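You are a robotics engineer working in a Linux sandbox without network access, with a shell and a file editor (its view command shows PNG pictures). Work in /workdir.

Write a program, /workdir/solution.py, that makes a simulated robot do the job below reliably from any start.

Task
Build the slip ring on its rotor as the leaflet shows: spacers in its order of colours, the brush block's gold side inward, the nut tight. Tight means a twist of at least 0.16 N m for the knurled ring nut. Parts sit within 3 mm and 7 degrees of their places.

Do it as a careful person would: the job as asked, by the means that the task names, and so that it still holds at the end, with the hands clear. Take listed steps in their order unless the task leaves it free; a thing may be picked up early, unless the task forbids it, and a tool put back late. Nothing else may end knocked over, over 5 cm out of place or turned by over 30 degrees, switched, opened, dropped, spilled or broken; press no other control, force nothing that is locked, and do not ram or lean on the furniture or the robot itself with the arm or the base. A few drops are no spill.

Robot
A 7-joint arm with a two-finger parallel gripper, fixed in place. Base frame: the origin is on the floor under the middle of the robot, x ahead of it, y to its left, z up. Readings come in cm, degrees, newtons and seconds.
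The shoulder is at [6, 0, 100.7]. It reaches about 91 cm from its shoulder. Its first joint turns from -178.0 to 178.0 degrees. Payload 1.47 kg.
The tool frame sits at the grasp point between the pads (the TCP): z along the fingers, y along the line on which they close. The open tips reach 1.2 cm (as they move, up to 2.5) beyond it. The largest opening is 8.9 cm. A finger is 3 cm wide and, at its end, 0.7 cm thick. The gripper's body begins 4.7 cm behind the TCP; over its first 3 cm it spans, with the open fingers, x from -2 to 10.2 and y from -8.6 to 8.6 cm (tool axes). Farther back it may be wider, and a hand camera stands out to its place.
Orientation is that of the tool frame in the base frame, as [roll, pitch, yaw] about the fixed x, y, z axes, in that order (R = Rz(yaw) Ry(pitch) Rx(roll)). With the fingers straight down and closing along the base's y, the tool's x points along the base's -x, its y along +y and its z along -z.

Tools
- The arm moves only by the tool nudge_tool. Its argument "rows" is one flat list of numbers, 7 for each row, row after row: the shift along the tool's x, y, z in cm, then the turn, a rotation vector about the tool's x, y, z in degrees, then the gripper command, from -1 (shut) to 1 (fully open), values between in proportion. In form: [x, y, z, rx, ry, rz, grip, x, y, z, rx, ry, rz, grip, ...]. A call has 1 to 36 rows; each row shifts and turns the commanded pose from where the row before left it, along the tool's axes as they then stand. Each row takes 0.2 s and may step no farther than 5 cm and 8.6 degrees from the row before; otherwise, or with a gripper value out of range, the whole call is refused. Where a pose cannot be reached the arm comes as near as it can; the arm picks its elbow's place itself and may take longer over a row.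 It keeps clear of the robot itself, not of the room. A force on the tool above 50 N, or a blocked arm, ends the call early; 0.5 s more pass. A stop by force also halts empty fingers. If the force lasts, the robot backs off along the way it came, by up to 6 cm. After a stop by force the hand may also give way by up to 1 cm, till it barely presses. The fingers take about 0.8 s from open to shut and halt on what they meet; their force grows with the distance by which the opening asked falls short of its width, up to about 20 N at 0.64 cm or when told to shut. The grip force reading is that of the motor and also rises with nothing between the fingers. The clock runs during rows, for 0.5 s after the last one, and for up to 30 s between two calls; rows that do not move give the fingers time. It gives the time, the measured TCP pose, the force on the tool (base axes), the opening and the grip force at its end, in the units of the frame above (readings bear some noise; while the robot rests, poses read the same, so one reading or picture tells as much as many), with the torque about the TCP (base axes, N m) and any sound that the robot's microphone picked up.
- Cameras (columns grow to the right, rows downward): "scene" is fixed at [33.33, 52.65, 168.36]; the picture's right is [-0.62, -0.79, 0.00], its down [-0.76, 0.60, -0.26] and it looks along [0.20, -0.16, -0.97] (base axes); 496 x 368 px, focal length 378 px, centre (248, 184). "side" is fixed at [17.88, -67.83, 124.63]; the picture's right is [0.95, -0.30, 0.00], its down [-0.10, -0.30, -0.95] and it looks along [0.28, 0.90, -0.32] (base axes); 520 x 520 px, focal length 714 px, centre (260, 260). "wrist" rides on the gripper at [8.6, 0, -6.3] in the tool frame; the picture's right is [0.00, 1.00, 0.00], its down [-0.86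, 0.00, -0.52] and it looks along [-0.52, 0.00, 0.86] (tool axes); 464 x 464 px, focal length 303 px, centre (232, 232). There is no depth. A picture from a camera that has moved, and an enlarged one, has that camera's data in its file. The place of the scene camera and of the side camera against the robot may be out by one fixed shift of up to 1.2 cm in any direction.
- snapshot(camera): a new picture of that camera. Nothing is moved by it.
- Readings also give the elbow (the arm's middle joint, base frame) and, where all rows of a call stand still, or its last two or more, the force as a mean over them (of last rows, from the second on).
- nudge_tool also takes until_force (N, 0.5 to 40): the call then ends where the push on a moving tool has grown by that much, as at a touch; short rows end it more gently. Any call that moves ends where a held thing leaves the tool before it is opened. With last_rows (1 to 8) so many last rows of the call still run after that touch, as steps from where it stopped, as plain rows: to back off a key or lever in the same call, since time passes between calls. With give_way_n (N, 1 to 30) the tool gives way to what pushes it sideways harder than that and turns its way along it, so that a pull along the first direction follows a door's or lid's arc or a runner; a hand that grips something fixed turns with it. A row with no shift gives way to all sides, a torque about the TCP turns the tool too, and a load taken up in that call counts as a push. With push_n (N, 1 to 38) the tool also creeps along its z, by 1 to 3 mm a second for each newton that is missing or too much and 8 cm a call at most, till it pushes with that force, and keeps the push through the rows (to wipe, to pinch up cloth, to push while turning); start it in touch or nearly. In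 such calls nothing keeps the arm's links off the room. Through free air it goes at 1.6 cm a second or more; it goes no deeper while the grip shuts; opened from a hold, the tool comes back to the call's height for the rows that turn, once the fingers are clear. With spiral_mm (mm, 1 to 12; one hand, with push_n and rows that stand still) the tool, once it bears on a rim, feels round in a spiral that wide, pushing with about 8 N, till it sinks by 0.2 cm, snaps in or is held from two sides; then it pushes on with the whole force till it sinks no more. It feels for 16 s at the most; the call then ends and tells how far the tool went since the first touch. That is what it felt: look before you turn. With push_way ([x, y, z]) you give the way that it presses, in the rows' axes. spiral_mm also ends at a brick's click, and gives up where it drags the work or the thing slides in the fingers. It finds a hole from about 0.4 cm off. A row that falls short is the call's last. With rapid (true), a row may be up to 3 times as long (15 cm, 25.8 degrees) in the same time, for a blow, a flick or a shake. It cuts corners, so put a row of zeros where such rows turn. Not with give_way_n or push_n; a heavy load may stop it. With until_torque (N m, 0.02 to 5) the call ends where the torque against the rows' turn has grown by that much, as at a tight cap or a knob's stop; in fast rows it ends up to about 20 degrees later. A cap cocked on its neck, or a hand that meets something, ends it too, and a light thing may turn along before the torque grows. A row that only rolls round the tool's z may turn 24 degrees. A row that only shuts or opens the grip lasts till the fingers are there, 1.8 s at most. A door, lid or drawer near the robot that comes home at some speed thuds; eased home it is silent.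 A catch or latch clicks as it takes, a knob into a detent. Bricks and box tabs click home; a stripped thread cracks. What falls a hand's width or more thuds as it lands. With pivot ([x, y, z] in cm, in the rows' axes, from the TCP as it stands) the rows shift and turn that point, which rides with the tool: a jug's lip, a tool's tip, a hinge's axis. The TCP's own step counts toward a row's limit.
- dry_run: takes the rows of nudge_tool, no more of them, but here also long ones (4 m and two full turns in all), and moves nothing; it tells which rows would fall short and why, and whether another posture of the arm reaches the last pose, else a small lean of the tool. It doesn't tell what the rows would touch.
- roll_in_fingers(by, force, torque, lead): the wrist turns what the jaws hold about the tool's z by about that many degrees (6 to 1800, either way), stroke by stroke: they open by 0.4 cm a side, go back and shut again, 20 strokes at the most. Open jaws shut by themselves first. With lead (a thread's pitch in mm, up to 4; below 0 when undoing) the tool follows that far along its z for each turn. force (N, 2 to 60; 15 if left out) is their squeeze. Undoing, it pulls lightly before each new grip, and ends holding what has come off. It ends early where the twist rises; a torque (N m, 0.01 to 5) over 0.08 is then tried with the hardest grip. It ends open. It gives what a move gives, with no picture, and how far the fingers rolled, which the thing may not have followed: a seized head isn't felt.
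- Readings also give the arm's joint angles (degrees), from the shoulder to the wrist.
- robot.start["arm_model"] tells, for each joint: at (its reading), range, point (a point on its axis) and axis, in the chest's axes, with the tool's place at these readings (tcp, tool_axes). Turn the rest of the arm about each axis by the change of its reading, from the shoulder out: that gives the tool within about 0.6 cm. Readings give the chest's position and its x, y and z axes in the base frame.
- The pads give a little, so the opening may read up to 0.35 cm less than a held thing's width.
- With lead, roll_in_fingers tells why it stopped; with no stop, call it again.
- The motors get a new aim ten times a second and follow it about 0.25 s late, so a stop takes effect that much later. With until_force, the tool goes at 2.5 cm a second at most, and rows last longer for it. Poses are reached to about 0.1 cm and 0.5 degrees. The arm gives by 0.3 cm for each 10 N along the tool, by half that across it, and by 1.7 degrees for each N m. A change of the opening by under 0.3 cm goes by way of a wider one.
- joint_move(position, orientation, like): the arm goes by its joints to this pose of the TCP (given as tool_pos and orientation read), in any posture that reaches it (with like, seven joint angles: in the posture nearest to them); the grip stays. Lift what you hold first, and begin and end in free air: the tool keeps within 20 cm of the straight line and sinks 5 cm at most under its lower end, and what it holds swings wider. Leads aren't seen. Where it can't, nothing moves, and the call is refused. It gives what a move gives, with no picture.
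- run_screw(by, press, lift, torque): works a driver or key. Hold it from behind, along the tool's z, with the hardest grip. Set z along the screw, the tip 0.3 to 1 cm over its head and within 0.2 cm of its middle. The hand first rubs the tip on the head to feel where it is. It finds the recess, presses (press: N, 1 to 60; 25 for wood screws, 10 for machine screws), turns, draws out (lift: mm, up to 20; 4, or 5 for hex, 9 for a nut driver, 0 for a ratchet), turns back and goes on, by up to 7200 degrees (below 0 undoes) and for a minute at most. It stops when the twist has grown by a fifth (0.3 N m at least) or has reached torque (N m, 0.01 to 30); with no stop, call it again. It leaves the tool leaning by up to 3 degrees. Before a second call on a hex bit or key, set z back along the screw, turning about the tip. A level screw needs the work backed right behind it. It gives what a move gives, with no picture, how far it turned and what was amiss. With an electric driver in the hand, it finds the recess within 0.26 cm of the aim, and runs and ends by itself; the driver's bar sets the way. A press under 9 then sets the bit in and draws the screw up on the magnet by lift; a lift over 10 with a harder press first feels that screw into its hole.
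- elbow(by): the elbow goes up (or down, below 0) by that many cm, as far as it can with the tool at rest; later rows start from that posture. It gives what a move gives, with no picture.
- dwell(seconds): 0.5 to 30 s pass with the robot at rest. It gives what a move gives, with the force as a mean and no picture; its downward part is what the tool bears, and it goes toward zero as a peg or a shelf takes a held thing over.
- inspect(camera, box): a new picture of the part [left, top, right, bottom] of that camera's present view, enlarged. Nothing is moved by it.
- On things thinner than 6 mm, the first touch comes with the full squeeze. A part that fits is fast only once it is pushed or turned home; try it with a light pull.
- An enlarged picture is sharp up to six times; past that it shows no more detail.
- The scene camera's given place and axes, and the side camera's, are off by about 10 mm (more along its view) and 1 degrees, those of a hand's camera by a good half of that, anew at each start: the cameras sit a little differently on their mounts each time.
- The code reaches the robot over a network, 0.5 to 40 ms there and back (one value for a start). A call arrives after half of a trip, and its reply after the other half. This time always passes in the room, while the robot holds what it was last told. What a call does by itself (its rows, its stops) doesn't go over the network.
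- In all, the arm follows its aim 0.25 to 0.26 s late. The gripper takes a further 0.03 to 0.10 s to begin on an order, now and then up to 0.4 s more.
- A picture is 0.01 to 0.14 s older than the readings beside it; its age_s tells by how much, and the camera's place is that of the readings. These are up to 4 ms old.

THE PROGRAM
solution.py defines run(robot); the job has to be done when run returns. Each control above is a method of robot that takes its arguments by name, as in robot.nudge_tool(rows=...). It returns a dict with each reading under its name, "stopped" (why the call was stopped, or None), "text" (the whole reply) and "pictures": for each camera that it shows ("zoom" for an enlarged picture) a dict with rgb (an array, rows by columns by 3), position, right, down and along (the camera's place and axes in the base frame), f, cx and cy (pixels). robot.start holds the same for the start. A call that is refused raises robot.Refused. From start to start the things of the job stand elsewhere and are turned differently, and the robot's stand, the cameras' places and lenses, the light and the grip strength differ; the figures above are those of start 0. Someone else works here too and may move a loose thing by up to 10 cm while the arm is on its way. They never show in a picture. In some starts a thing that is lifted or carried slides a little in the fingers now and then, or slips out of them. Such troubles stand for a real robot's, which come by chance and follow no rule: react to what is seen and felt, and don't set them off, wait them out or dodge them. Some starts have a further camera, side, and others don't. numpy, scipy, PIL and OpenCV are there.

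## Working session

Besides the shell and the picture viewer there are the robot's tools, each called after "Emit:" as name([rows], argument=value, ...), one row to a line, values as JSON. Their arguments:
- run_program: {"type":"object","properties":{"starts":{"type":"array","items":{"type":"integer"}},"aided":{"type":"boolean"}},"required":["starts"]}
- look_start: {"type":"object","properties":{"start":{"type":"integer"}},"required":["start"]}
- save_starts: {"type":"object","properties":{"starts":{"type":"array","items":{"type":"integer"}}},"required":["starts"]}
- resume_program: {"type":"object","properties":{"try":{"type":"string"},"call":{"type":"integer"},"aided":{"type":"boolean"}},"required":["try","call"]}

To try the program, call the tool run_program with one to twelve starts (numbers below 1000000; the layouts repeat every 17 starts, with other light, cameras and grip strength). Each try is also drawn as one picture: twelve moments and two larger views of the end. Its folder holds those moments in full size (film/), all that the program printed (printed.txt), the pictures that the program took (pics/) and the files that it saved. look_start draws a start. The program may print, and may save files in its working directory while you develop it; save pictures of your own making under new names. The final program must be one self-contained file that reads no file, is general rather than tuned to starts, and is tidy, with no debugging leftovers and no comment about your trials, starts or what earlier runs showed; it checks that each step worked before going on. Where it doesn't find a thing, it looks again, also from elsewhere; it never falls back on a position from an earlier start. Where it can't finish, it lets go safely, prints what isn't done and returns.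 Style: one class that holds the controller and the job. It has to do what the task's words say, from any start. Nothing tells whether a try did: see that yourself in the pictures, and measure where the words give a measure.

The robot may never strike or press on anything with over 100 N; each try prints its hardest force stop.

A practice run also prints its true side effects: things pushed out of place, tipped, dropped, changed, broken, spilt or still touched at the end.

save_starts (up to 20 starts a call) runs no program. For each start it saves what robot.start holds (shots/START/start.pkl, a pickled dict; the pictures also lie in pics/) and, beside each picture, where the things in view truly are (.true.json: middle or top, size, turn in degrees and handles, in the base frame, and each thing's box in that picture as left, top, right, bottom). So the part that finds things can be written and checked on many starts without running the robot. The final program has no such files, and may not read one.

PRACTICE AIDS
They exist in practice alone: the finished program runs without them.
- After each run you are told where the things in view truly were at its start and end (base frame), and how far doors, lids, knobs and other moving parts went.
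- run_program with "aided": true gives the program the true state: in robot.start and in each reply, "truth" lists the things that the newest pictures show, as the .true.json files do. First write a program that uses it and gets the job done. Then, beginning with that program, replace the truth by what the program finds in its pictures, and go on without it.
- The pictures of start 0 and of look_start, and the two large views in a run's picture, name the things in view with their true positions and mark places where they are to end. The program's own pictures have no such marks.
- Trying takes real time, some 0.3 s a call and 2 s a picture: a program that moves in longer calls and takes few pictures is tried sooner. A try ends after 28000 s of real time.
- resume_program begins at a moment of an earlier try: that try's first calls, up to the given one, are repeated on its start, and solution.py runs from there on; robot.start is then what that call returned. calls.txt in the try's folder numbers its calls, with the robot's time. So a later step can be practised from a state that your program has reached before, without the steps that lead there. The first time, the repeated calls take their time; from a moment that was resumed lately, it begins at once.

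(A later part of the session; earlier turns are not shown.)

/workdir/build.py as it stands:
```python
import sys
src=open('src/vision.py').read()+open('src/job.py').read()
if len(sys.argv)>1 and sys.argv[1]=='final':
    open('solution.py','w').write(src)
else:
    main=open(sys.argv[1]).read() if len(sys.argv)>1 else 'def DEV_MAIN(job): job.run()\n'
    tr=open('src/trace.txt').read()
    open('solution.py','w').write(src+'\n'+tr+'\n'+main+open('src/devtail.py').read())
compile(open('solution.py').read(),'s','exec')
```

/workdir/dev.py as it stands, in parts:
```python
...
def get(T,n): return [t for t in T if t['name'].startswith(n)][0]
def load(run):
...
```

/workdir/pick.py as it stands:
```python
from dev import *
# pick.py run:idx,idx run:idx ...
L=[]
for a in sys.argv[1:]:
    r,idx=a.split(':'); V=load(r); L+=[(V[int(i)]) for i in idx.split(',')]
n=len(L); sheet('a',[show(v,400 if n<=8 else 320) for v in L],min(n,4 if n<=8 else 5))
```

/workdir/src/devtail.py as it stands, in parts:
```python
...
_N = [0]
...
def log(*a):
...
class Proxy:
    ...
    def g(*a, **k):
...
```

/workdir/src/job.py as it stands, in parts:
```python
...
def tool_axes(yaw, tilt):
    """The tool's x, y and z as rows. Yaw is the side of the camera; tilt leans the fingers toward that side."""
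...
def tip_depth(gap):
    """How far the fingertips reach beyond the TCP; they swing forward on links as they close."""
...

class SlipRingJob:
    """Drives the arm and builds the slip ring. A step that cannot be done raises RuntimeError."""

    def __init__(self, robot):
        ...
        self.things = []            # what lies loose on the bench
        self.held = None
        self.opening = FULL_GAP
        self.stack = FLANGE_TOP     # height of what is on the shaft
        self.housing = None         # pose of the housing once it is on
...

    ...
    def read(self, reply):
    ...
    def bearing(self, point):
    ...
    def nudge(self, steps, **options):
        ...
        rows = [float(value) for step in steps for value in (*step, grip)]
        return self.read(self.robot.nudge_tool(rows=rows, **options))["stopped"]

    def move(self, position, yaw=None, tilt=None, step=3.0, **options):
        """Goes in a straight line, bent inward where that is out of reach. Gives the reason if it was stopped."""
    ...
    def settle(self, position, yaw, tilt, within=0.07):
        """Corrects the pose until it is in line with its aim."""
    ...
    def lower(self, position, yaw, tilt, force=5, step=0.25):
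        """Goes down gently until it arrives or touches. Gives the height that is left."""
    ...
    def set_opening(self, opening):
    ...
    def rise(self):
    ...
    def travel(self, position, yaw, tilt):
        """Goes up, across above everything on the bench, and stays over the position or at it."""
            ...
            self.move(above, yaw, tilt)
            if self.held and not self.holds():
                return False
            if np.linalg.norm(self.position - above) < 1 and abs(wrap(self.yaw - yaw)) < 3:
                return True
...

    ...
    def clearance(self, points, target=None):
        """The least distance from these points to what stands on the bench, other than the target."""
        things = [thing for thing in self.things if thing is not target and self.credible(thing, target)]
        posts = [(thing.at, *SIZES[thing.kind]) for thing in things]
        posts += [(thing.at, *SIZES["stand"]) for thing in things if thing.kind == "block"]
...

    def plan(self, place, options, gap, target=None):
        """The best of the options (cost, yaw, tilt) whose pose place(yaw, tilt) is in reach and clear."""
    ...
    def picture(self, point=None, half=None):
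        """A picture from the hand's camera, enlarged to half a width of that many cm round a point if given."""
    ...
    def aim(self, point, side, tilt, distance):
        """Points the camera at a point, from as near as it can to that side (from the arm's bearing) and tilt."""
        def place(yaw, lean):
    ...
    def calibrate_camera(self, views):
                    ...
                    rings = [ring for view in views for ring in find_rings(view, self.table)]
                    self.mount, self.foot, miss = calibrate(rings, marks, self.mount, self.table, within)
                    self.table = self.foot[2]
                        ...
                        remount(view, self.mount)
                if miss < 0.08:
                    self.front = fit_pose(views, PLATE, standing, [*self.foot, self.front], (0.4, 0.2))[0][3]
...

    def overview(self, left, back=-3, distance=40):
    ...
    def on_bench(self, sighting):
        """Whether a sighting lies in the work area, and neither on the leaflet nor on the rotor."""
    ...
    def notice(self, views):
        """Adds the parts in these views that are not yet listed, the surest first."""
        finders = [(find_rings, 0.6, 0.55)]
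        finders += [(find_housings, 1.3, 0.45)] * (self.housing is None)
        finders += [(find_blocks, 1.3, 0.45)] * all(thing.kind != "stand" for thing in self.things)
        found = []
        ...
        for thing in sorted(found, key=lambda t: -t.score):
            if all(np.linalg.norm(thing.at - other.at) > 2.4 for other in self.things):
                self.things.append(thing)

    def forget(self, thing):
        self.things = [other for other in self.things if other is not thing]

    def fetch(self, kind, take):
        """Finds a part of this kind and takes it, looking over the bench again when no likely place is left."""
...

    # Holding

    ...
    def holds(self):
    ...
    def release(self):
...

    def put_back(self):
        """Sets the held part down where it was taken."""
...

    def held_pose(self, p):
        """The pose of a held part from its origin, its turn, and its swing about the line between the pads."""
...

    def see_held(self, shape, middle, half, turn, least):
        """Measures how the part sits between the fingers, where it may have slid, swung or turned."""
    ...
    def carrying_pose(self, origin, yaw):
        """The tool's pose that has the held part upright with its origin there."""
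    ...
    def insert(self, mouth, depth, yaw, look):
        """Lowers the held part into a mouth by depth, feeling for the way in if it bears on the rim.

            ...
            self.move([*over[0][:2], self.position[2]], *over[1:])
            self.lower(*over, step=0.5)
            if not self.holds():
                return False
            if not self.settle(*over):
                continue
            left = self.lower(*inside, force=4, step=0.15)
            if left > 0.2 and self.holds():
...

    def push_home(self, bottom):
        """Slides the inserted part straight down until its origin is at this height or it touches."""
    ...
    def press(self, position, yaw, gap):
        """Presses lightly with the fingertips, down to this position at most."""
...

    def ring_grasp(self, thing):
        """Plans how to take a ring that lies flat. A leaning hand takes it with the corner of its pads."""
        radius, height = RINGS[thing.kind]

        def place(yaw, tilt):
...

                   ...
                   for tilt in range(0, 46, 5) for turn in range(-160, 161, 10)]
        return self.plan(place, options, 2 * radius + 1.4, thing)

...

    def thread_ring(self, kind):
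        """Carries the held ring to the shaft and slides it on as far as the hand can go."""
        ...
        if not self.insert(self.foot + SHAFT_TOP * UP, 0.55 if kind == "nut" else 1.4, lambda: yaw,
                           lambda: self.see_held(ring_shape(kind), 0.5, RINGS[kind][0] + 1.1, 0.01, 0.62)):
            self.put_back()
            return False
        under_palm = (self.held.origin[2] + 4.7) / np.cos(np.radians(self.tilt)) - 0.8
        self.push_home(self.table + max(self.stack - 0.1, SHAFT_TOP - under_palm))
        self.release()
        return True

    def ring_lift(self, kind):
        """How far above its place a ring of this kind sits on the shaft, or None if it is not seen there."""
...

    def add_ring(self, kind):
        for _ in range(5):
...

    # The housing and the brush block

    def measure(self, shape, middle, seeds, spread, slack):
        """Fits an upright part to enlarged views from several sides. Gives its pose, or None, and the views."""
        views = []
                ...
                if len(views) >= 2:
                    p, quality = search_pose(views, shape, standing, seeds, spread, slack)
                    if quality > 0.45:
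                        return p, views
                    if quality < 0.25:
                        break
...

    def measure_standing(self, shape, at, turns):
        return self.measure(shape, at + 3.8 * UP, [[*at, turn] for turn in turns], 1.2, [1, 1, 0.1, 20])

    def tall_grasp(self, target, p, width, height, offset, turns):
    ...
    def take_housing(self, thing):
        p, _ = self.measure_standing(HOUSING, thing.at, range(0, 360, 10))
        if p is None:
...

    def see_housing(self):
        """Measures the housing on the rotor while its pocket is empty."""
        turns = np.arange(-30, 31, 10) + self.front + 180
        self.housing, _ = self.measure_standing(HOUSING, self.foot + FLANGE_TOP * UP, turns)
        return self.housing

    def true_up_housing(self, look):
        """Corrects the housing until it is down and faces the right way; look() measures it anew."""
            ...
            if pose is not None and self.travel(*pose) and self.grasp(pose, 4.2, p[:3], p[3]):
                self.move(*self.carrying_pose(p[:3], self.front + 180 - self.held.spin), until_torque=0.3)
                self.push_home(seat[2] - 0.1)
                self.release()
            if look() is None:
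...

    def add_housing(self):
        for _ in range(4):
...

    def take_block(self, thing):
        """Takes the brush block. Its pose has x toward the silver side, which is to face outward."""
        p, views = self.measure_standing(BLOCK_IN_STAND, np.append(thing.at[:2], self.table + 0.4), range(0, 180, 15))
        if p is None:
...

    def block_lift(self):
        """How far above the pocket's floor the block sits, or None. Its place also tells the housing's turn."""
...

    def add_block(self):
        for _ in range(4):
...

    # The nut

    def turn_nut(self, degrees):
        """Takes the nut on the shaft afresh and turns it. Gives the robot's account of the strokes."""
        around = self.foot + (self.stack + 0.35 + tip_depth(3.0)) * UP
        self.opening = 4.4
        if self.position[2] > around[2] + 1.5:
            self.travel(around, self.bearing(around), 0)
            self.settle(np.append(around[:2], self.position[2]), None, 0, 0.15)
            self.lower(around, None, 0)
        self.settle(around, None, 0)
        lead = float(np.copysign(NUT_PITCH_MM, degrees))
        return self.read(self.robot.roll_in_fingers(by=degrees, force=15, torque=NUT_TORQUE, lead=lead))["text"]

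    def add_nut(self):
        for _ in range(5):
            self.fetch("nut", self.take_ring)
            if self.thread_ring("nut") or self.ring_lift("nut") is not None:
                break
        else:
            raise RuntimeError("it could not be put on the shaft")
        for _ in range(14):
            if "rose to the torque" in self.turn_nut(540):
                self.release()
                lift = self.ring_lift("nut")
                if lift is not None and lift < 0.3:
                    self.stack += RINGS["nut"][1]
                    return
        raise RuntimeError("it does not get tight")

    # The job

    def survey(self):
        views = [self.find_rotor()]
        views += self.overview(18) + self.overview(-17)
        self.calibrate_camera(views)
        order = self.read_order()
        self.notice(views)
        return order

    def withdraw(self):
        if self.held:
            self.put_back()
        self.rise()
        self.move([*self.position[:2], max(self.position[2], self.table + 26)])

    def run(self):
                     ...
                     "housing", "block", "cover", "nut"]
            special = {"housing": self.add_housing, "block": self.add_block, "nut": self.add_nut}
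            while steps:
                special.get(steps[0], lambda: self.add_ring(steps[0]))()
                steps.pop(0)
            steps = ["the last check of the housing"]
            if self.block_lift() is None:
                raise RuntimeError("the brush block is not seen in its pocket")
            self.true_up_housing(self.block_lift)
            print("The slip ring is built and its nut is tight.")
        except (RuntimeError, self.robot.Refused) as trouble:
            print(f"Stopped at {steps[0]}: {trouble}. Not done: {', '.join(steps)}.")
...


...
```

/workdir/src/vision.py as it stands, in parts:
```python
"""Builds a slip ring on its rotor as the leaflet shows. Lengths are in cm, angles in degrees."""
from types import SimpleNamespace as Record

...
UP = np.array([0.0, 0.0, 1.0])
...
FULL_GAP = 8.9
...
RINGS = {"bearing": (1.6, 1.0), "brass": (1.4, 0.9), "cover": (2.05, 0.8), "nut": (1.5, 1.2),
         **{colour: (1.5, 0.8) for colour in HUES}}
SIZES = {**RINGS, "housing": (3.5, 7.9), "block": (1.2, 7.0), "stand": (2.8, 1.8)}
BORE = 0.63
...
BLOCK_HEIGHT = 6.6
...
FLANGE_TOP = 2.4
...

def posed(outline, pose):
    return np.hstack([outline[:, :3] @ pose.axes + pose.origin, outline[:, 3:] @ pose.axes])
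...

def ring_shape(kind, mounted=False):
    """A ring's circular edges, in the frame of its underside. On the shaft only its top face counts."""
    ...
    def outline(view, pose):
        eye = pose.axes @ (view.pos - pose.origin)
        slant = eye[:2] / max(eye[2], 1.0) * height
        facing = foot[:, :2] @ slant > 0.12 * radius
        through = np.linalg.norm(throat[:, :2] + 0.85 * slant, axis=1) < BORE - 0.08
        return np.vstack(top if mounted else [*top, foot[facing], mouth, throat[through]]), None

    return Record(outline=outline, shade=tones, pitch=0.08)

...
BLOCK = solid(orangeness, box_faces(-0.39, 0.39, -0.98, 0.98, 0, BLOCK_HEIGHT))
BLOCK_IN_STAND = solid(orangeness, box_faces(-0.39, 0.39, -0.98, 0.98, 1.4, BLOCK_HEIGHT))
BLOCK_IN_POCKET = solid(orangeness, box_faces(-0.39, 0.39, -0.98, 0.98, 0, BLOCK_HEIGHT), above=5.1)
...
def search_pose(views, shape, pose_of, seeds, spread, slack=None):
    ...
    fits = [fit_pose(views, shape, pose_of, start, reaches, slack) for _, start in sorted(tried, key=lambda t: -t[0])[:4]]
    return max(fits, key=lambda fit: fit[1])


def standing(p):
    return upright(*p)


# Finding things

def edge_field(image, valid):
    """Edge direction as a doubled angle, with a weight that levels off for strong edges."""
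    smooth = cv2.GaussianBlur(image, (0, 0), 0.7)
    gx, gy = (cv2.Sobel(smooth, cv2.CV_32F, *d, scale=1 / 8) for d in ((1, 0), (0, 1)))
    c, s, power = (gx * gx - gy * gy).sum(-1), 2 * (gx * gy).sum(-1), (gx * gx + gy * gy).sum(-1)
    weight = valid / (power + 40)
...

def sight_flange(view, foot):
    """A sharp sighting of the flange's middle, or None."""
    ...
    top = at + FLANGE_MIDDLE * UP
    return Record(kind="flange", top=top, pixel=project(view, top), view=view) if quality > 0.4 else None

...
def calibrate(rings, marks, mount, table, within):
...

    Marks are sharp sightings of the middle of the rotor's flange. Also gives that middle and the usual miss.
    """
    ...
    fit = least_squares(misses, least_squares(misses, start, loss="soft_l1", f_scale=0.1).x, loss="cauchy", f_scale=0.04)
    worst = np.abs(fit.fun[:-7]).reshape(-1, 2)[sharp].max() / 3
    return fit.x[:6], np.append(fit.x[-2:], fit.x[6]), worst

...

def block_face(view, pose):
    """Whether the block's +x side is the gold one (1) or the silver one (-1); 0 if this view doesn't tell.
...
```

```bash
cd /workdir && sed -n 268,292p runs/013_start113/log.txt | cut -c1-200; python3 pick.py 013_start113:39,40,47,48,50,51,54,55
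```

```text
ring_lift(green) -> 0.00
add_ring(green) -> None
ring_grasp(<kind=brass at=[66.04 16.46 74.01]>) -> ([66.04 16.46 76.59], 5.33, 0)
  #145 nudge n8  t275.5 [66.05, 16.57, 90.28] [-179.9, 0.3, 5.4] F[0.5, 0.7, 0.1] gap4.13 j[11, 33, 6, 82, -4, 66, 12]
  #146 snapshot view39
  #147 nudge n20 {'until_force': 5} t281.5 [66.15, 16.32, 80.63] [179.8, 0.0, 5.4] F[1.0, 0.8, 0.6] gap4.13 j[9, 40, 8, 87, -6, 53, 14]
lower([66.04 16.46 80.59], 5.33) -> 0.04
approach(<kind=brass at=[66.04 16.46 74.01]>, ([66.04 16.46 76.59], 5.33, 0)) -> True
  #148 inspect view40
search_pose() -> ([66.06 16.5 ], 0.97)
  #149 nudge n6 {'until_force': 5} t283.3 [66.08, 16.49, 78.11] [-180.0, -0.4, 5.4] F[0.9, 0.4, -0.3] gap4.13 j[10, 42, 8, 88, -7, 50, 14]
lower([66.06 16.5  78.09], 5.33) -> 0.02
  #150 nudge n1  t284.1 [66.05, 16.47, 77.81] [179.8, 0.1, 5.4] F[0.5, 0.1, 0.4] gap4.13 j[10, 43, 7, 88, -7, 50, 14]
  #151 nudge n5 {'until_force': 5} t285.6 [66.11, 16.47, 76.69] [-179.8, 0.3, 5.4] F[-0.4, -0.4, -0.1] gap4.13 j[9, 44, 8, 88, -6, 49, 14]
lower([66.06 16.5  76.59], 5.33) -> 0.10
  #152 nudge n1  t286.6 [66.09, 16.47, 76.67] [-179.8, 0.3, 5.4] F[0.21, 0.18, -0.07] gap2.78 j[9, 44, 8, 88, -6, 49, 14]
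grasp(([66.06 16.5  76.59], 5.33, 0), 2.80) -> True
take_ring(<kind=brass at=[66.06 16.5  74.01]>) -> True
  #153 nudge n8  t288.5 [66.13, 16.51, 87.28] [-179.7, -0.3, 5.4] F[0.7, 0.0, 2.2] gap0.02 j[9, 35, 8, 85, -5, 61, 13] stopped in row 8: the held thing left the tool; the commanded pose is now the mea
  #154 nudge n2  t289.5 [65.91, 16.54, 90.6] [-179.7, 0.1, 5.4] F[-0.3, -0.4, -0.1] gap0.02 j[9, 33, 8, 82, -5, 66, 13]
  #155 nudge n8  t291.6 [52.17, 34.83, 90.96] [179.6, 0.4, 37.1] F[0.8, 0.0, -0.2] gap0.02 j[22, 25, 19, 95, -9, 62, 6]
insert([51.96 35.02 86.31], 1.40) -> False
  #156 nudge n1  t292.8 [52.13, 34.88, 90.96] [179.6, 0.4, 37.1] F[-0.15, 0.08, 0.07] gap3.0 j[22, 25, 19, 95, -9, 62, 6]
put_back() -> None
thread_ring(brass) -> False
```

View /workdir/v/a.png

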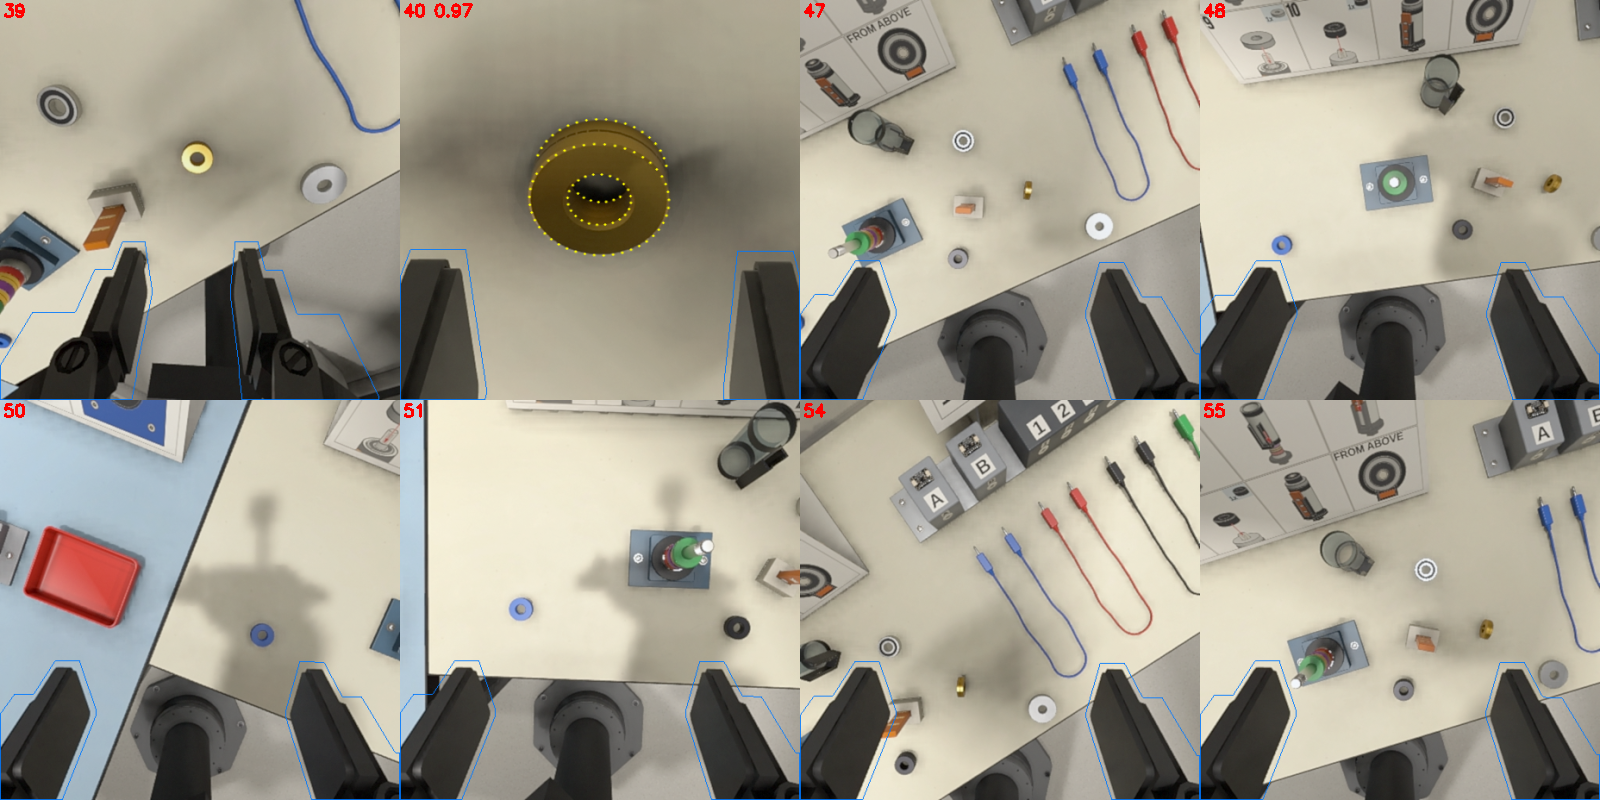

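```bash
cd /workdir && rm -rf src_old2 && cp -r src src_old2 && python3 - <<'E'
v=open('src/vision.py').read(); j=open('src/job.py').read()
def rep(s,a,b,n=1):
    assert s.count(a)>=1,a
    assert n is None or s.count(a)==n,(s.count(a),a)
    return s.replace(a,b)
def cut(s,a,b,new):
    i=s.index(a); k=s.index(b,i); return s[:i]+new+s[k:]
v=rep(v,'from types import','from contextlib import suppress\nfrom types import')
v=rep(v,'''def posed(outline, pose):''','''def standing(p):
    return upright(*p)


def leaning(p, middle):
    """A pose from the place of the point that far up its axis, the way and angle of its lean, and its spin."""
    axes = Rotation.from_euler("ZYZ", p[3:], degrees=True).as_matrix().T
    return Record(origin=p[:3] - middle * axes[2], axes=axes)


def posed(outline, pose):''')
v=rep(v,'''    return max(fits, key=lambda fit: fit[1])


def standing(p):
    return upright(*p)
''','''    return max(fits, key=lambda fit: fit[1])


def resting_ways(kind):
    """A part's shape, and the ways in which it may come to rest as (height of its middle, lean, spin)."""
    if kind == "housing":
        return HOUSING, [(3.95, 0, 0), (3.3, 90, 0)] + [(2.1, 90, spin) for spin in (75, 125, 180, -125, -75)]
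    if kind == "block":
        return BLOCK, [(3.3, 0, 0), (3.7, 0, 0), (0.5, 90, 0), (1.0, 90, 90), (1.0, 80, 0), (1.6, 70, 0), (2.2, 90, 0)]
    radius, height = RINGS[kind]
    leans = np.radians([0, 15, 30, 45, 60, 75, 90])
    rests = [(radius * np.sin(lean) + height / 2 * np.cos(lean), np.degrees(lean), 0) for lean in leans]
    return ring_shape(kind, pitch=0.13), rests + [(height / 2 + 0.7, 0, 0), (radius + 0.6, 90, 0)]
''')
v=rep(v,'def ring_shape(kind, mounted=False):','def ring_shape(kind, mounted=False, pitch=0.08):')
v=rep(v,'''        slant = eye[:2] / max(eye[2], 1.0) * height
''','''        slant = eye[:2] / max(abs(eye[2]), 1.0) * height
''')
v=rep(v,'''        return np.vstack(top if mounted else [*top, foot[facing], mouth, throat[through]]), None

    return Record(outline=outline, shade=tones, pitch=0.08)''','''        points = np.vstack(top if mounted else [*top, foot[facing], mouth, throat[through]])
        if eye[2] < 0:
            points[:, 2] = height - points[:, 2]
        return points, None

    return Record(outline=outline, shade=tones, pitch=pitch)''')
v=rep(v,'box_faces(-0.39, 0.39, -0.98, 0.98, 1.4, BLOCK_HEIGHT))','box_faces(-0.39, 0.39, -0.98, 0.98, 0, BLOCK_HEIGHT), above=1.6)')
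v=rep(v,'''def sight_flange(view, foot):''','''def find_strays(view, table):
    """Places where edges crowd as they do on a small thing, however it lies."""
    image, places, valid = plan_view(view, table + 1.3, 6)
    edges = np.hypot(*edge_field(image, valid))
    score = cv2.GaussianBlur(edges, (0, 0), 6) - cv2.GaussianBlur(edges, (0, 0), 15)
    return [Record(top=places[spot], score=float(score[spot]), view=view) for spot in peaks(score, 0.08, 15)]


def sight_flange(view, foot):''')
v=rep(v,'if quality > 0.4 else None','if quality > 0.5 else None')
v=rep(v,'''Also gives that middle and the usual miss.''','''Also gives the rotor's foot and each mark's miss.''')
v=rep(v,'''    worst = np.abs(fit.fun[:-7]).reshape(-1, 2)[sharp].max() / 3
    return fit.x[:6], np.append(fit.x[-2:], fit.x[6]), worst''','''    return fit.x[:6], np.append(fit.x[-2:], fit.x[6]), np.abs(fit.fun[:-7]).reshape(-1, 2)[sharp].max(1) / 3''')
a=v.index('def block_face(view, pose):')
v=v[:a]+'''def block_metal(view, pose, heights):
    """Where the broad side of the block that faces the camera is metal, row by row, and which side that is."""
    sight = (view.pos - pose.origin - 4 * pose.axes[2]) @ pose.axes.T
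    side = np.sign(sight[0]) * (abs(sight[0]) > 0.25 * np.linalg.norm(sight))
    y, z = np.meshgrid(np.arange(-0.8, 0.81, 0.04), heights)
    pixels = project(view, np.stack([np.full_like(y, 0.44 * side), y, z], -1) @ pose.axes + pose.origin)
    face = orangeness(cv2.GaussianBlur(sample(view.rgb, pixels), (0, 0), 1))
    return ((face < 0.62 * np.median(face)) & shown(view, pixels)).sum(1) * 0.04, side


def block_face(view, pose):
    """Whether the block's +x side is the gold one (1) or the silver one (-1); 0 if this view doesn't tell.

    The gold brushes span most of the block's width, the silver tabs on its back less than half of it.
    """
    widths, side = block_metal(view, pose, np.arange(2.2, 5.4, 0.04))
    widest = np.sort(widths)[-5:].mean()
    return 0 if widest < 0.5 else side if widest > 1.15 else -side


def block_end(view, pose):
    """Above 0 if the block's +z end is its top, from which the contacts keep farther than from its foot."""
    heights = np.arange(0.5, BLOCK_HEIGHT - 0.49, 0.04)
    widths, side = block_metal(view, pose, heights)
    metal = heights[widths > 0.4]
    return abs(side) * (BLOCK_HEIGHT - metal.min() - metal.max()) if len(metal) and 3.4 < np.ptp(metal) < 4.6 else 0
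'''
open('src/vision.py','w').write(v)

j=rep(j,'''A step that cannot be done raises RuntimeError."""''','''

    A step that cannot be done raises RuntimeError; a move in which the held part slips out raises InterruptedError.
    """''')
j=rep(j,'builds the slip ring. \n','builds the slip ring.\n')
j=rep(j,'''        self.held = None
        self.opening = FULL_GAP
''','''        self.vacant = []            # places on the bench from which a part was taken
        self.done = []
        self.held = None
        self.opening = FULL_GAP
''')
j=rep(j,'''        return self.read(self.robot.nudge_tool(rows=rows, **options))["stopped"]
''','''        stopped = self.read(self.robot.nudge_tool(rows=rows, **options))["stopped"]
        if self.held and (self.gap < 0.4 or "left the tool" in str(stopped)):
            self.held = None
            raise InterruptedError("it slipped out of the fingers")
        return stopped
''')
j=rep(j,'''            if self.held and not self.holds():
                return False
            if np.linalg.norm(self.position - above) < 1 and abs(wrap(self.yaw - yaw)) < 3:''','''            if np.linalg.norm(self.position - above) < 1 and max(abs(wrap(self.yaw - yaw)), abs(self.tilt - tilt)) < 3:''')
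j=rep(j,'self.mount, self.foot, miss = calibrate','self.mount, self.foot, misses = calibrate')
j=rep(j,'if miss < 0.08:','if (misses < 0.08).sum() >= 5:')
j=rep(j,'''(self.housing is None)
        finders += [(find_blocks, 1.3, 0.45)] * all(thing.kind != "stand" for thing in self.things)''','''("housing" not in self.done)
        finders += [(find_blocks, 1.3, 0.45)] * ("block" not in self.done)''')
j=rep(j,'''            if all(np.linalg.norm(thing.at - other.at) > 2.4 for other in self.things):
                self.things.append(thing)
''','''            if not self.listed(thing.at):
                self.things.append(thing)

    def listed(self, at):
        return any(np.linalg.norm((at - thing.at)[:2]) < 2.4 for thing in self.things if thing.kind != "stand")
''')
j=cut(j,'    def fetch(self','    # Holding','''    def search(self, near=None):
        """Batches of pictures that go over the bench in different ways, first round a place if one is given."""
        if near is not None:
            yield [self.picture() for side in (0, 100, -100) if self.aim(np.append(near[:2], self.table), side, 10, 34)]
        for lefts, back, distance in (((-18, 0, 18), -3, 40), ((28, 9, -9, -28), -6, 34), ((-34, -12, 12, 34), 4, 38)):
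            yield [view for left in lefts for view in self.overview(left, back, distance)]

    def take_listed(self, kind, take):
        for _ in range(6):
            likely = [thing for thing in self.things if thing.kind == kind and thing.tries < 3]
            if not likely:
                break
            thing = max(likely, key=lambda t: t.score / 4 ** t.tries)
            if take(thing):
                self.forget(thing)
                self.vacant.append(thing.at)
                self.held.thing = thing
                return True
            thing.tries += 1
        return False

    def fetch(self, kind, take):
        """Finds a part of this kind and takes it, looking over the bench again when no likely place is left."""
        if self.take_listed(kind, take):
            return True
        for views in self.search():
            self.things = [thing for thing in self.things if thing.kind == "stand"]
            self.notice(views)
            if self.take_listed(kind, take):
                return True
        return False

''')
j=cut(j,'    def put_back(self','    def held_pose','''    def set_down(self, at, yaw):
        """Lowers the held part onto a place until it touches."""
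        position, yaw, tilt = self.carrying_pose(at, yaw)
        if not self.travel(position, yaw, tilt):
            return False
        if self.lower(position + 2.5 * UP, yaw, tilt, step=0.5) < 0.3:
            self.settle(position + 2.4 * UP, yaw, tilt)
            self.lower(position - 1.5 * UP, yaw, tilt, force=3, step=0.15)
        return True

    def put_back(self):
        thing = self.held.thing
        if thing is not None and self.set_down(thing.at, thing.yaw):
            self.things.append(thing)
        self.release()

''')
j=rep(j,'''            self.lower(*over, step=0.5)
            if not self.holds():
                return False
            if not self.settle(*over):
                continue
''','''            if self.lower(*over, step=0.5) > 0.3 or not self.settle(*over):
                continue
''')
j=cut(j,'    def ring_grasp(self','        liked = ','''    def ring_grasp(self, thing):
        radius = RINGS[thing.kind][0]
''')
j=rep(j,'return self.plan(place, options, 2 * radius + 1.4, thing)','return self.plan(lambda *turn: pinch(thing.at, 2 * radius, *turn), options, 2 * radius + 1.4, thing)')
j=rep(j,'''class SlipRingJob:''','''def pinch(point, width, yaw, tilt):
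    """The TCP's place that has the pads' ends just above a point. A leaning hand uses their lower corners."""
    lean = abs(np.sin(np.radians(tilt)))
    inset = min(1.5, 0.13 / max(lean, 1e-6))
    edge = np.array([np.copysign(1.5 - inset, -tilt), 0, tip_depth(width)])
    return point + (0.1 + inset * lean) * UP - edge @ tool_axes(yaw, tilt)


class SlipRingJob:''')
j=rep(j,'def thread_ring(self','def put_ring(self')
j=rep(j,'''0.01, 0.62)):
            self.put_back()
            return False''','''0.01, 0.62)):
            return False''')
j=rep(j,'''SHAFT_TOP - under_palm))
        self.release()
''','''SHAFT_TOP - under_palm))
''')
j=cut(j,'    def add_ring(self','    # The housing and','''    def seat_ring(self, kind):
        """Whether the ring is in its place on the shaft, after a light press if it is not at first."""
        lift = self.ring_lift(kind)
        if lift is None or lift > 0.3:
            self.press(self.foot + max(self.stack + RINGS[kind][1], SHAFT_TOP - 6.8) * UP, self.bearing(self.foot), 1.8)
            lift = self.ring_lift(kind)
        if lift is not None and lift > 0.3:
            raise RuntimeError("it does not go down to its place")
        return lift is not None

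''')
j=rep(j,'def measure(self, shape, middle, seeds, spread, slack):\n        """Fits an upright part to','def measure(self, shape, middle, seeds, spread, slack, pose_of=standing, least=0.45):\n        """Fits a part to')
j=rep(j,'''search_pose(views, shape, standing, seeds, spread, slack)
                    if quality > 0.45:
                        return p, views
                    if quality < 0.25:''','''search_pose(views, shape, pose_of, seeds, spread, slack)
                    if quality > least:
                        return p, views
                    if quality < least - 0.2:''')
j=rep(j,'''    def measure_standing(self, shape, at, turns):
        return self.measure(shape, at + 3.8 * UP, [[*at, turn] for turn in turns], 1.2, [1, 1, 0.1, 20])
''','''    def measure_standing(self, shape, at, heights, turns):
        seeds = [[*at[:2], self.table + height, turn] for height in heights for turn in turns]
        return self.measure(shape, np.array(seeds[0][:3]) + 3.8 * UP, seeds, 1.2, [1, 1, 0.1, 20])
''')
j=rep(j,'self.measure_standing(HOUSING, thing.at, range(0, 360, 10))','self.measure_standing(HOUSING, thing.at, [0], range(0, 360, 10))')
j=rep(j,'self.measure_standing(HOUSING, self.foot + FLANGE_TOP * UP, turns)','self.measure_standing(HOUSING, self.foot, [FLANGE_TOP, FLANGE_TOP + 0.6], turns)')
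j=rep(j,'np.append(thing.at[:2], self.table + 0.4), range(0, 180, 15))','thing.at, [0.4, 0], range(0, 180, 15))')
j=rep(j,'''                self.move(*self.carrying_pose(p[:3], self.front + 180 - self.held.spin), until_torque=0.3)
                self.push_home(seat[2] - 0.1)
''','''                with suppress(InterruptedError):
                    self.move(*self.carrying_pose(p[:3], self.front + 180 - self.held.spin), until_torque=0.3)
                    self.push_home(seat[2] - 0.1)
''')
j=cut(j,'    def add_housing(self','    def take_block','''    def put_housing(self, _):
        if not self.insert(self.foot + self.stack * UP, 1.5, lambda: self.front + 180 - self.held.spin,
                           lambda: self.see_held(HOUSING, 5, 5.5, 5, 0.45)):
            return False
        self.push_home(self.table + FLANGE_TOP - 0.1)
        return True

    def seat_housing(self, _):
        if self.see_housing() is None:
            return False
        self.true_up_housing(self.see_housing)
        return True

''')
j=cut(j,'    def add_block(self','    # The nut','''    def put_block(self, _):
        if self.held.thing.at[2] > self.table + 0.15:
            self.things.append(Record(kind="stand", at=self.held.thing.at))
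        self.move(self.position + 2 * UP, step=0.5)
        slot = self.housing[:3] + POCKET.out * heading(self.housing[3])
        if not self.insert(slot + POCKET.top * UP, 1.2, lambda: self.housing[3] - self.held.spin,
                           lambda: self.see_held(BLOCK, 3, 4.5, 1, 0.5)):
            return False
        self.push_home(slot[2] + POCKET.floor + 0.5)
        return True

    def seat_block(self, _):
        """Whether the block is down in its pocket, after a light press if need be, with the housing turned right."""
        for _ in range(3):
            lift = self.block_lift()
            if lift is None:
                return False
            if lift < 0.25:
                self.true_up_housing(self.block_lift)
                return True
            outside = self.foot + (POCKET.out + 0.6) * heading(self.housing[3])
            self.press(outside + (FLANGE_TOP + POCKET.floor + BLOCK_HEIGHT) * UP, self.housing[3] + 90, 0)
        raise RuntimeError("it does not go down in its pocket")

''')
j=cut(j,'    def turn_nut(self','    # The job','''    def turn_nut(self, degrees):
        """Takes the nut on the shaft afresh and turns it. Gives the robot's account, or None if no nut is there."""
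        around = self.foot + (self.stack + 0.35 + tip_depth(3.0)) * UP
        self.opening = 4.4
        if self.position[2] > around[2] + 1.5:
            self.travel(around, self.bearing(around), 0)
            self.settle(np.append(around[:2], self.position[2]), None, 0, 0.15)
            self.lower(around, None, 0)
        self.settle(around, None, 0)
        self.set_opening(0)
        if abs(self.gap - 2 * RINGS["nut"][0]) > 0.4:
            return None
        lead = float(np.copysign(NUT_PITCH_MM, degrees))
        return self.read(self.robot.roll_in_fingers(by=degrees, force=15, torque=NUT_TORQUE, lead=lead))["text"]

    def seat_nut(self, kind):
        """Screws the nut down until the twist rises, and checks that it has come to rest on the cover."""
        for _ in range(14):
            account = self.turn_nut(540)
            if account is None:
                self.release()
                return False
            if "rose to the torque" in account:
                self.release()
                lift = self.ring_lift(kind)
                if lift is not None and lift < 0.3:
                    return True
        raise RuntimeError("it does not get tight")

    # Parts that have fallen

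    def measure_fallen(self, kind, at):
        """The pose of a part that rests near this place in any way, or None."""
        shape, rests = resting_ways(kind)
        middle = SIZES[kind][1] / 2
        seeds = [[*at[:2], self.table + height, way, lean, spin] for height, lean, spin in rests for way in range(0, 360, 15)]
        spread, least = (1.3, 0.6) if kind in RINGS else (3.6, 0.45)
        p, views = self.measure(shape, np.append(at[:2], self.table + 1.5), seeds, spread, [1, 1, 0.3, 10, 5, 10],
                                lambda p: leaning(p, middle), least)
        if p is not None and kind == "block" and p[4] > 30:
            if sum(block_end(view, leaning(p, middle)) for view in views) < 0:
                p[3:] = p[3] + 180, 180 - p[4], -p[5]
        return None if p is None else leaning(p, middle)

    def find_fallen(self, kind, near):
        """Looks at all that is new on the bench, the nearest to this place first, until it finds the part."""
        tried = []
        for views in self.search(near):
            count = len(self.things)
            self.notice(views)
            places = [thing.at for thing in self.things[count:] if thing.kind == kind]
            self.things[count:] = [thing for thing in self.things[count:] if thing.kind in RINGS and thing.kind != kind]
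            strays = group([s for view in views for s in find_strays(view, self.table) if self.on_bench(s)], 1.5)
            places += [np.mean([s.top for s in seen], 0) for seen in strays if len(seen) > 1]
            for at in sorted(places, key=lambda at: np.linalg.norm((at - near)[:2]))[:25]:
                if not self.listed(at) and all(np.linalg.norm((at - other)[:2]) > 1 for other in tried):
                    tried.append(at)
                    pose = self.measure_fallen(kind, at)
                    if pose is not None:
                        return pose
        raise RuntimeError("it was not found")

    def set_upright(self, kind, pose):
        """Takes a fallen part across its width, tips the hand until it is upright, and lowers it onto a vacant place.

        A ring need only be tipped so far that it falls flat.
        """
        axis = pose.axes[2] * (-1 if kind in RINGS and pose.axes[2, 2] < 0 else 1)
        lean, way = np.degrees([np.arccos(axis[2]), np.arctan2(axis[1], axis[0])])
        if kind in RINGS:
            width, along, steepest, spare = 2 * RINGS[kind][0], RINGS[kind][1] / 2, 45, 45
        else:
            width = 4.2 if kind == "housing" else 2.0 if abs(pose.axes[1, 2]) < 0.7 else 0.8
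            along, steepest, spare = SIZES[kind][1] - 1.0, 70, 0
        grip = pose.origin + along * pose.axes[2]
        grip[2] = max(self.table, grip[2] - (0.9 if lean > 45 else 0.4))
        turns = range(0, 360, 15) if lean < 12 else (0, 6, -6, 180, 186, 174)
        options = [(abs(tilt) + 2 * abs(wrap(2 * turn)) * (lean > 12), way + turn, tilt)
                   for turn in turns for tilt in range(-35, 36, 5)
                   if -35 - spare <= tilt + lean * np.cos(np.radians(turn)) <= steepest + spare]
        grasp = self.plan(lambda *turn: pinch(grip, width, *turn), options, width + 1.4)
        self.rise()
        self.opening = width + 1.4
        if grasp is None or not self.travel(*grasp) or not self.grasp(grasp, width, pose.origin):
            return
        carried = self.tilt
        self.held.tilt = np.clip(carried + lean * np.cos(np.radians(self.yaw - way)), -35, steepest)
        for at in sorted(self.vacant + [grip], key=lambda at: -min(self.clearance(at[None]), 9) - 0.1 * np.hypot(*at[:2])):
            at = np.append(at[:2], self.table)
            options = [(abs(turn), self.bearing(at) + turn, self.held.tilt) for turn in range(-30, 31, 10)]
            down = self.plan(lambda yaw, _: self.carrying_pose(at, yaw)[0], options, width + 1.4)
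            if down is not None and self.travel(down[0], down[1], carried) and self.set_down(at, down[1]):
                return

    def retrieve(self, kind, near):
        """Finds a part that has fallen and lists it, once it stands upright on the bench."""
        for _ in range(5):
            pose = self.find_fallen(kind, near)
            middle = pose.origin + SIZES[kind][1] / 2 * pose.axes[2]
            if abs(pose.axes[2, 2]) > 0.99 and middle[2] < self.table + SIZES[kind][1] / 2 + (0.3 if kind in RINGS else 0.7):
                self.things.append(Record(kind=kind, at=np.append(middle[:2], self.table), score=9.0, tries=0))
                return
            with suppress(InterruptedError):
                self.set_upright(kind, pose)
            near = self.position + tip_depth(self.gap) * self.axes[2]
            self.release()
            self.move(self.position, tilt=0)
        raise RuntimeError("it has fallen and could not be set upright")

''')
j=rep(j,'''    def withdraw(self):
        if self.held:
            self.put_back()
''','''    def add(self, kind):
        """Takes a part, puts it in and checks its seat. One that slips out or does not go in is taken again."""
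        take, put, seat = {"housing": (self.take_housing, self.put_housing, self.seat_housing),
                           "block": (self.take_block, self.put_block, self.seat_block),
                           "nut": (self.take_ring, self.put_ring, self.seat_nut),
                           }.get(kind, (self.take_ring, self.put_ring, self.seat_ring))
        for _ in range(6):
            if not self.fetch(kind, take):
                self.retrieve(kind, self.foot)
                continue
            with suppress(InterruptedError):
                if not put(kind):
                    self.put_back()
                    continue
            left_at = self.position
            self.release()
            if np.linalg.norm((left_at - self.foot)[:2]) < 7 and seat(kind):
                self.stack += RINGS[kind][1] if kind in RINGS else 0
                self.done.append(kind)
                return
            self.retrieve(kind, left_at)
        raise RuntimeError("it could not be put in its place")

    def withdraw(self):
        with suppress(InterruptedError):
            if self.held:
                self.put_back()
''')
j=cut(j,'''            special = {''','''            print("The slip''','''            while steps:
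                self.add(steps[0])
                steps.pop(0)
            steps = ["the last check of the brush block"]
            if not self.seat_block("block"):
                raise RuntimeError("it is not seen in its pocket")
''')
j=rep(j,'except (RuntimeError, self.robot.Refused)','except (RuntimeError, InterruptedError, self.robot.Refused)')
v=rep(v,'"block": (1.2, 7.0)','"block": (1.2, 6.6)')
j=rep(j,'posts = [(thing.at, *SIZES[thing.kind]) for thing in things]','posts = [(thing.at, *np.add(SIZES[thing.kind], [0, 0.4 * (thing.kind == "block")])) for thing in things]')
open('src/vision.py','w').write(v); open('src/job.py','w').write(j)
E
cat > src/trace.txt <<'E'
TRACE_M = "read_order ring_grasp take_ring approach grasp insert ring_lift put_ring add tall_grasp take_tall take_housing take_block lower press put_back set_down block_lift true_up_housing measure find_fallen set_upright retrieve"
TRACE_F = "find_plate calibrate read_leaflet block_face block_end search_pose"
E
cat > t_stray.py <<'E'
from dev import *
V=load('013_start113'); table=74.01
for idx in [(47,48,49),(50,51,52,53),(54,55,56,57)]:
    G=group([s for i in idx for s in find_strays(V[i],table)],1.5)
    print(idx,[(np.mean([s.top[:2] for s in g],0).round(1).tolist(),len(g),round(g[0].score,2)) for g in G if len(g)>1])
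E
python3 t_stray.py; python3 build.py
```

```text
(47, 48, 49) [([69.0, 28.0], 2, 0.46), ([65.7, 16.8], 2, 0.44), ([34.2, 43.3], 2, 0.43), ([52.5, 22.5], 3, 0.43), ([58.9, 25.8], 2, 0.35), ([72.1, 51.9], 2, 0.34), ([63.8, 36.6], 3, 0.32), ([19.3, 45.2], 2, 0.31), ([60.2, 23.7], 2, 0.3), ([54.3, 58.3], 2, 0.28), ([23.9, 50.5], 2, 0.27), ([50.9, 13.2], 2, 0.26), ([28.4, 35.5], 2, 0.26), ([55.6, 31.5], 3, 0.26), ([46.9, 17.1], 2, 0.25), ([60.1, 51.8], 2, 0.24), ([26.6, 23.1], 2, 0.24), ([33.4, 30.3], 2, 0.23), ([48.7, 38.3], 2, 0.22), ([56.1, 35.6], 2, 0.22), ([78.0, 33.3], 2, 0.22), ([22.8, 20.8], 2, 0.22), ([42.4, 21.6], 2, 0.21), ([64.3, 47.0], 2, 0.21), ([53.7, 37.8], 2, 0.2), ([29.0, 29.5], 2, 0.2), ([66.8, 39.8], 3, 0.2), ([71.5, 39.8], 2, 0.19), ([53.5, 10.5], 2, 0.19), ([35.4, 11.9], 2, 0.18), ([49.2, 33.5], 2, 0.17), ([17.7, 33.2], 2, 0.16), ([47.4, 34.5], 2, 0.16), ([38.1, 20.8], 2, 0.15)]
(50, 51, 52, 53) [([33.8, 43.5], 2, 0.46), ([65.8, 16.6], 2, 0.45), ([69.1, 27.7], 2, 0.45), ([82.9, 16.7], 2, 0.39), ([41.4, 22.7], 2, 0.38), ([59.8, 51.7], 2, 0.33), ([54.1, 57.5], 2, 0.33), ([59.3, 23.3], 2, 0.33), ([41.5, 68.3], 2, 0.31), ([51.8, 22.8], 2, 0.31), ([48.0, 39.0], 2, 0.29), ([31.4, 19.0], 2, 0.29), ([18.9, 45.0], 2, 0.28), ([63.6, 36.4], 2, 0.27), ([51.2, 31.1], 2, 0.27), ([40.5, 31.1], 2, 0.27), ([43.4, 3.0], 2, 0.25), ([48.1, 16.5], 3, 0.25), ([70.6, 40.6], 2, 0.24), ([41.1, 19.8], 2, 0.22), ([39.5, 24.5], 2, 0.21), ([49.3, 32.8], 2, 0.21), ([51.6, 12.8], 2, 0.18)]
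(54, 55, 56, 57) [([69.6, 27.8], 2, 0.49), ([34.0, 44.0], 3, 0.44), ([65.9, 16.7], 2, 0.42), ([52.8, 22.6], 3, 0.4), ([22.7, 58.8], 2, 0.34), ([83.4, 16.8], 2, 0.33), ([86.9, 13.4], 2, 0.32), ([31.2, 33.9], 3, 0.31), ([61.5, 22.5], 2, 0.31), ([61.4, 25.3], 2, 0.3), ([16.9, 52.7], 2, 0.29), ([64.3, 59.7], 2, 0.29), ([43.8, 21.4], 2, 0.29), ([54.7, 58.5], 2, 0.27), ([63.4, 38.5], 2, 0.27), ([73.5, 6.8], 2, 0.27), ([38.3, 26.1], 2, 0.27), ([40.5, 67.7], 2, 0.26), ([53.9, 11.0], 2, 0.25), ([79.9, 13.2], 2, 0.25), ([27.1, 37.2], 2, 0.25), ([56.7, 54.6], 3, 0.25), ([55.2, 37.0], 2, 0.24), ([47.4, 27.4], 2, 0.24), ([49.8, 14.9], 2, 0.24), ([45.8, 38.0], 2, 0.23), ([86.3, 24.7], 2, 0.22), ([50.2, 41.6], 2, 0.22), ([69.4, 45.2], 2, 0.21), ([53.2, 38.5], 2, 0.21), ([35.5, 29.8], 2, 0.21), ([60.1, 52.0], 2, 0.2), ([89.4, 30.3], 2, 0.2), ([40.7, 14.6], 2, 0.17), ([60.7, 4.0], 2, 0.17), ([44.5, 11.8], 2, 0.13)]
```

```bash
cd /workdir && cat > ed.py <<'E'
class F:
    def __init__(s,p): s.p=p; s.t=open(p).read()
    def rep(s,a,b,n=1):
        assert s.t.count(a)>=1,a
        assert n is None or s.t.count(a)==n,(s.t.count(a),a)
        s.t=s.t.replace(a,b); open(s.p,'w').write(s.t)
    def cut(s,a,b,new):
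        i=s.t.index(a); k=s.t.index(b,i); s.t=s.t[:i]+new+s.t[k:]; open(s.p,'w').write(s.t)
v=F('src/vision.py'); j=F('src/job.py')
E
python3 - <<'E'
from ed import *
j.cut('''            places = [thing.at for thing in self.things[count:]''','''                    tried.append(at)''','''            places = [(0.5, thing.at) for thing in self.things[count:] if thing.kind == kind]
            self.things[count:] = [thing for thing in self.things[count:] if thing.kind in RINGS and thing.kind != kind]
            strays = group([s for view in views for s in find_strays(view, self.table) if self.on_bench(s)], 1.5)
            places += [(seen[1].score, (seen[0].top + seen[1].top) / 2) for seen in strays if len(seen) > 1]
            places = [(np.linalg.norm((at - near)[:2]) - 100 * score, at) for score, at in places if not self.listed(at)]
            for _, at in sorted(places, key=lambda place: place[0])[:8]:
                if all(np.linalg.norm((at - other)[:2]) > 1 for other in tried):
''')
j.rep('''                self.forget(thing)
                self.vacant.append''','''                self.forget(thing, alike=kind not in RINGS)
                self.vacant.append''')
j.rep('''    def forget(self, thing):
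        self.things = [other for other in self.things if other is not thing]''','''    def forget(self, thing, alike=False):
        self.things = [other for other in self.things if other is not thing and not (alike and other.kind == thing.kind)]''')
j.rep('''                self.retrieve(kind, self.foot)
''','''                self.forget(Record(kind=kind), alike=True)
                self.retrieve(kind, self.foot)
''')
E
cat > d_drop.py <<'E'
def drop(job, kind, tilt, height, shift=(0, 0), turn=0):
    take = {"housing": job.take_housing, "block": job.take_block}.get(kind, job.take_ring)
    log("==== DROP", kind, tilt, height)
    if not job.fetch(kind, take): print("nofetch", kind); return
    with suppress(InterruptedError):
        at = job.held.thing.at + [*shift, 0]
        job.move(job.position + 2 * UP, step=0.5)
        yaw = job.bearing(at) + turn
        job.travel(at + 20 * UP, yaw, job.held.tilt)
        job.travel(at + 20 * UP, yaw, tilt)
        job.lower(at + height * UP, yaw, tilt, step=0.5)
    near = job.position
    job.held = None; job.set_opening(7); job.release(); job.move(job.position, tilt=0)
    t0 = _N[0]
    try:
        job.retrieve(kind, near); print(kind, "ok", _N[0] - t0, job.things[-1].at[:2], end="; ")
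    except RuntimeError as e:
        print(kind, "FAIL", e, end="; ")
def DEV_MAIN(job):
    job.survey()
    for a in TESTS: drop(job, *a)
    job.withdraw()
E
(cat d_drop.py; echo 'TESTS=[("housing",55,9),("block",50,9),("red",65,5),("nut",65,5),("bearing",0,12)]') > d_a.py; python3 build.py d_a.py
```

```text
(no output)
```

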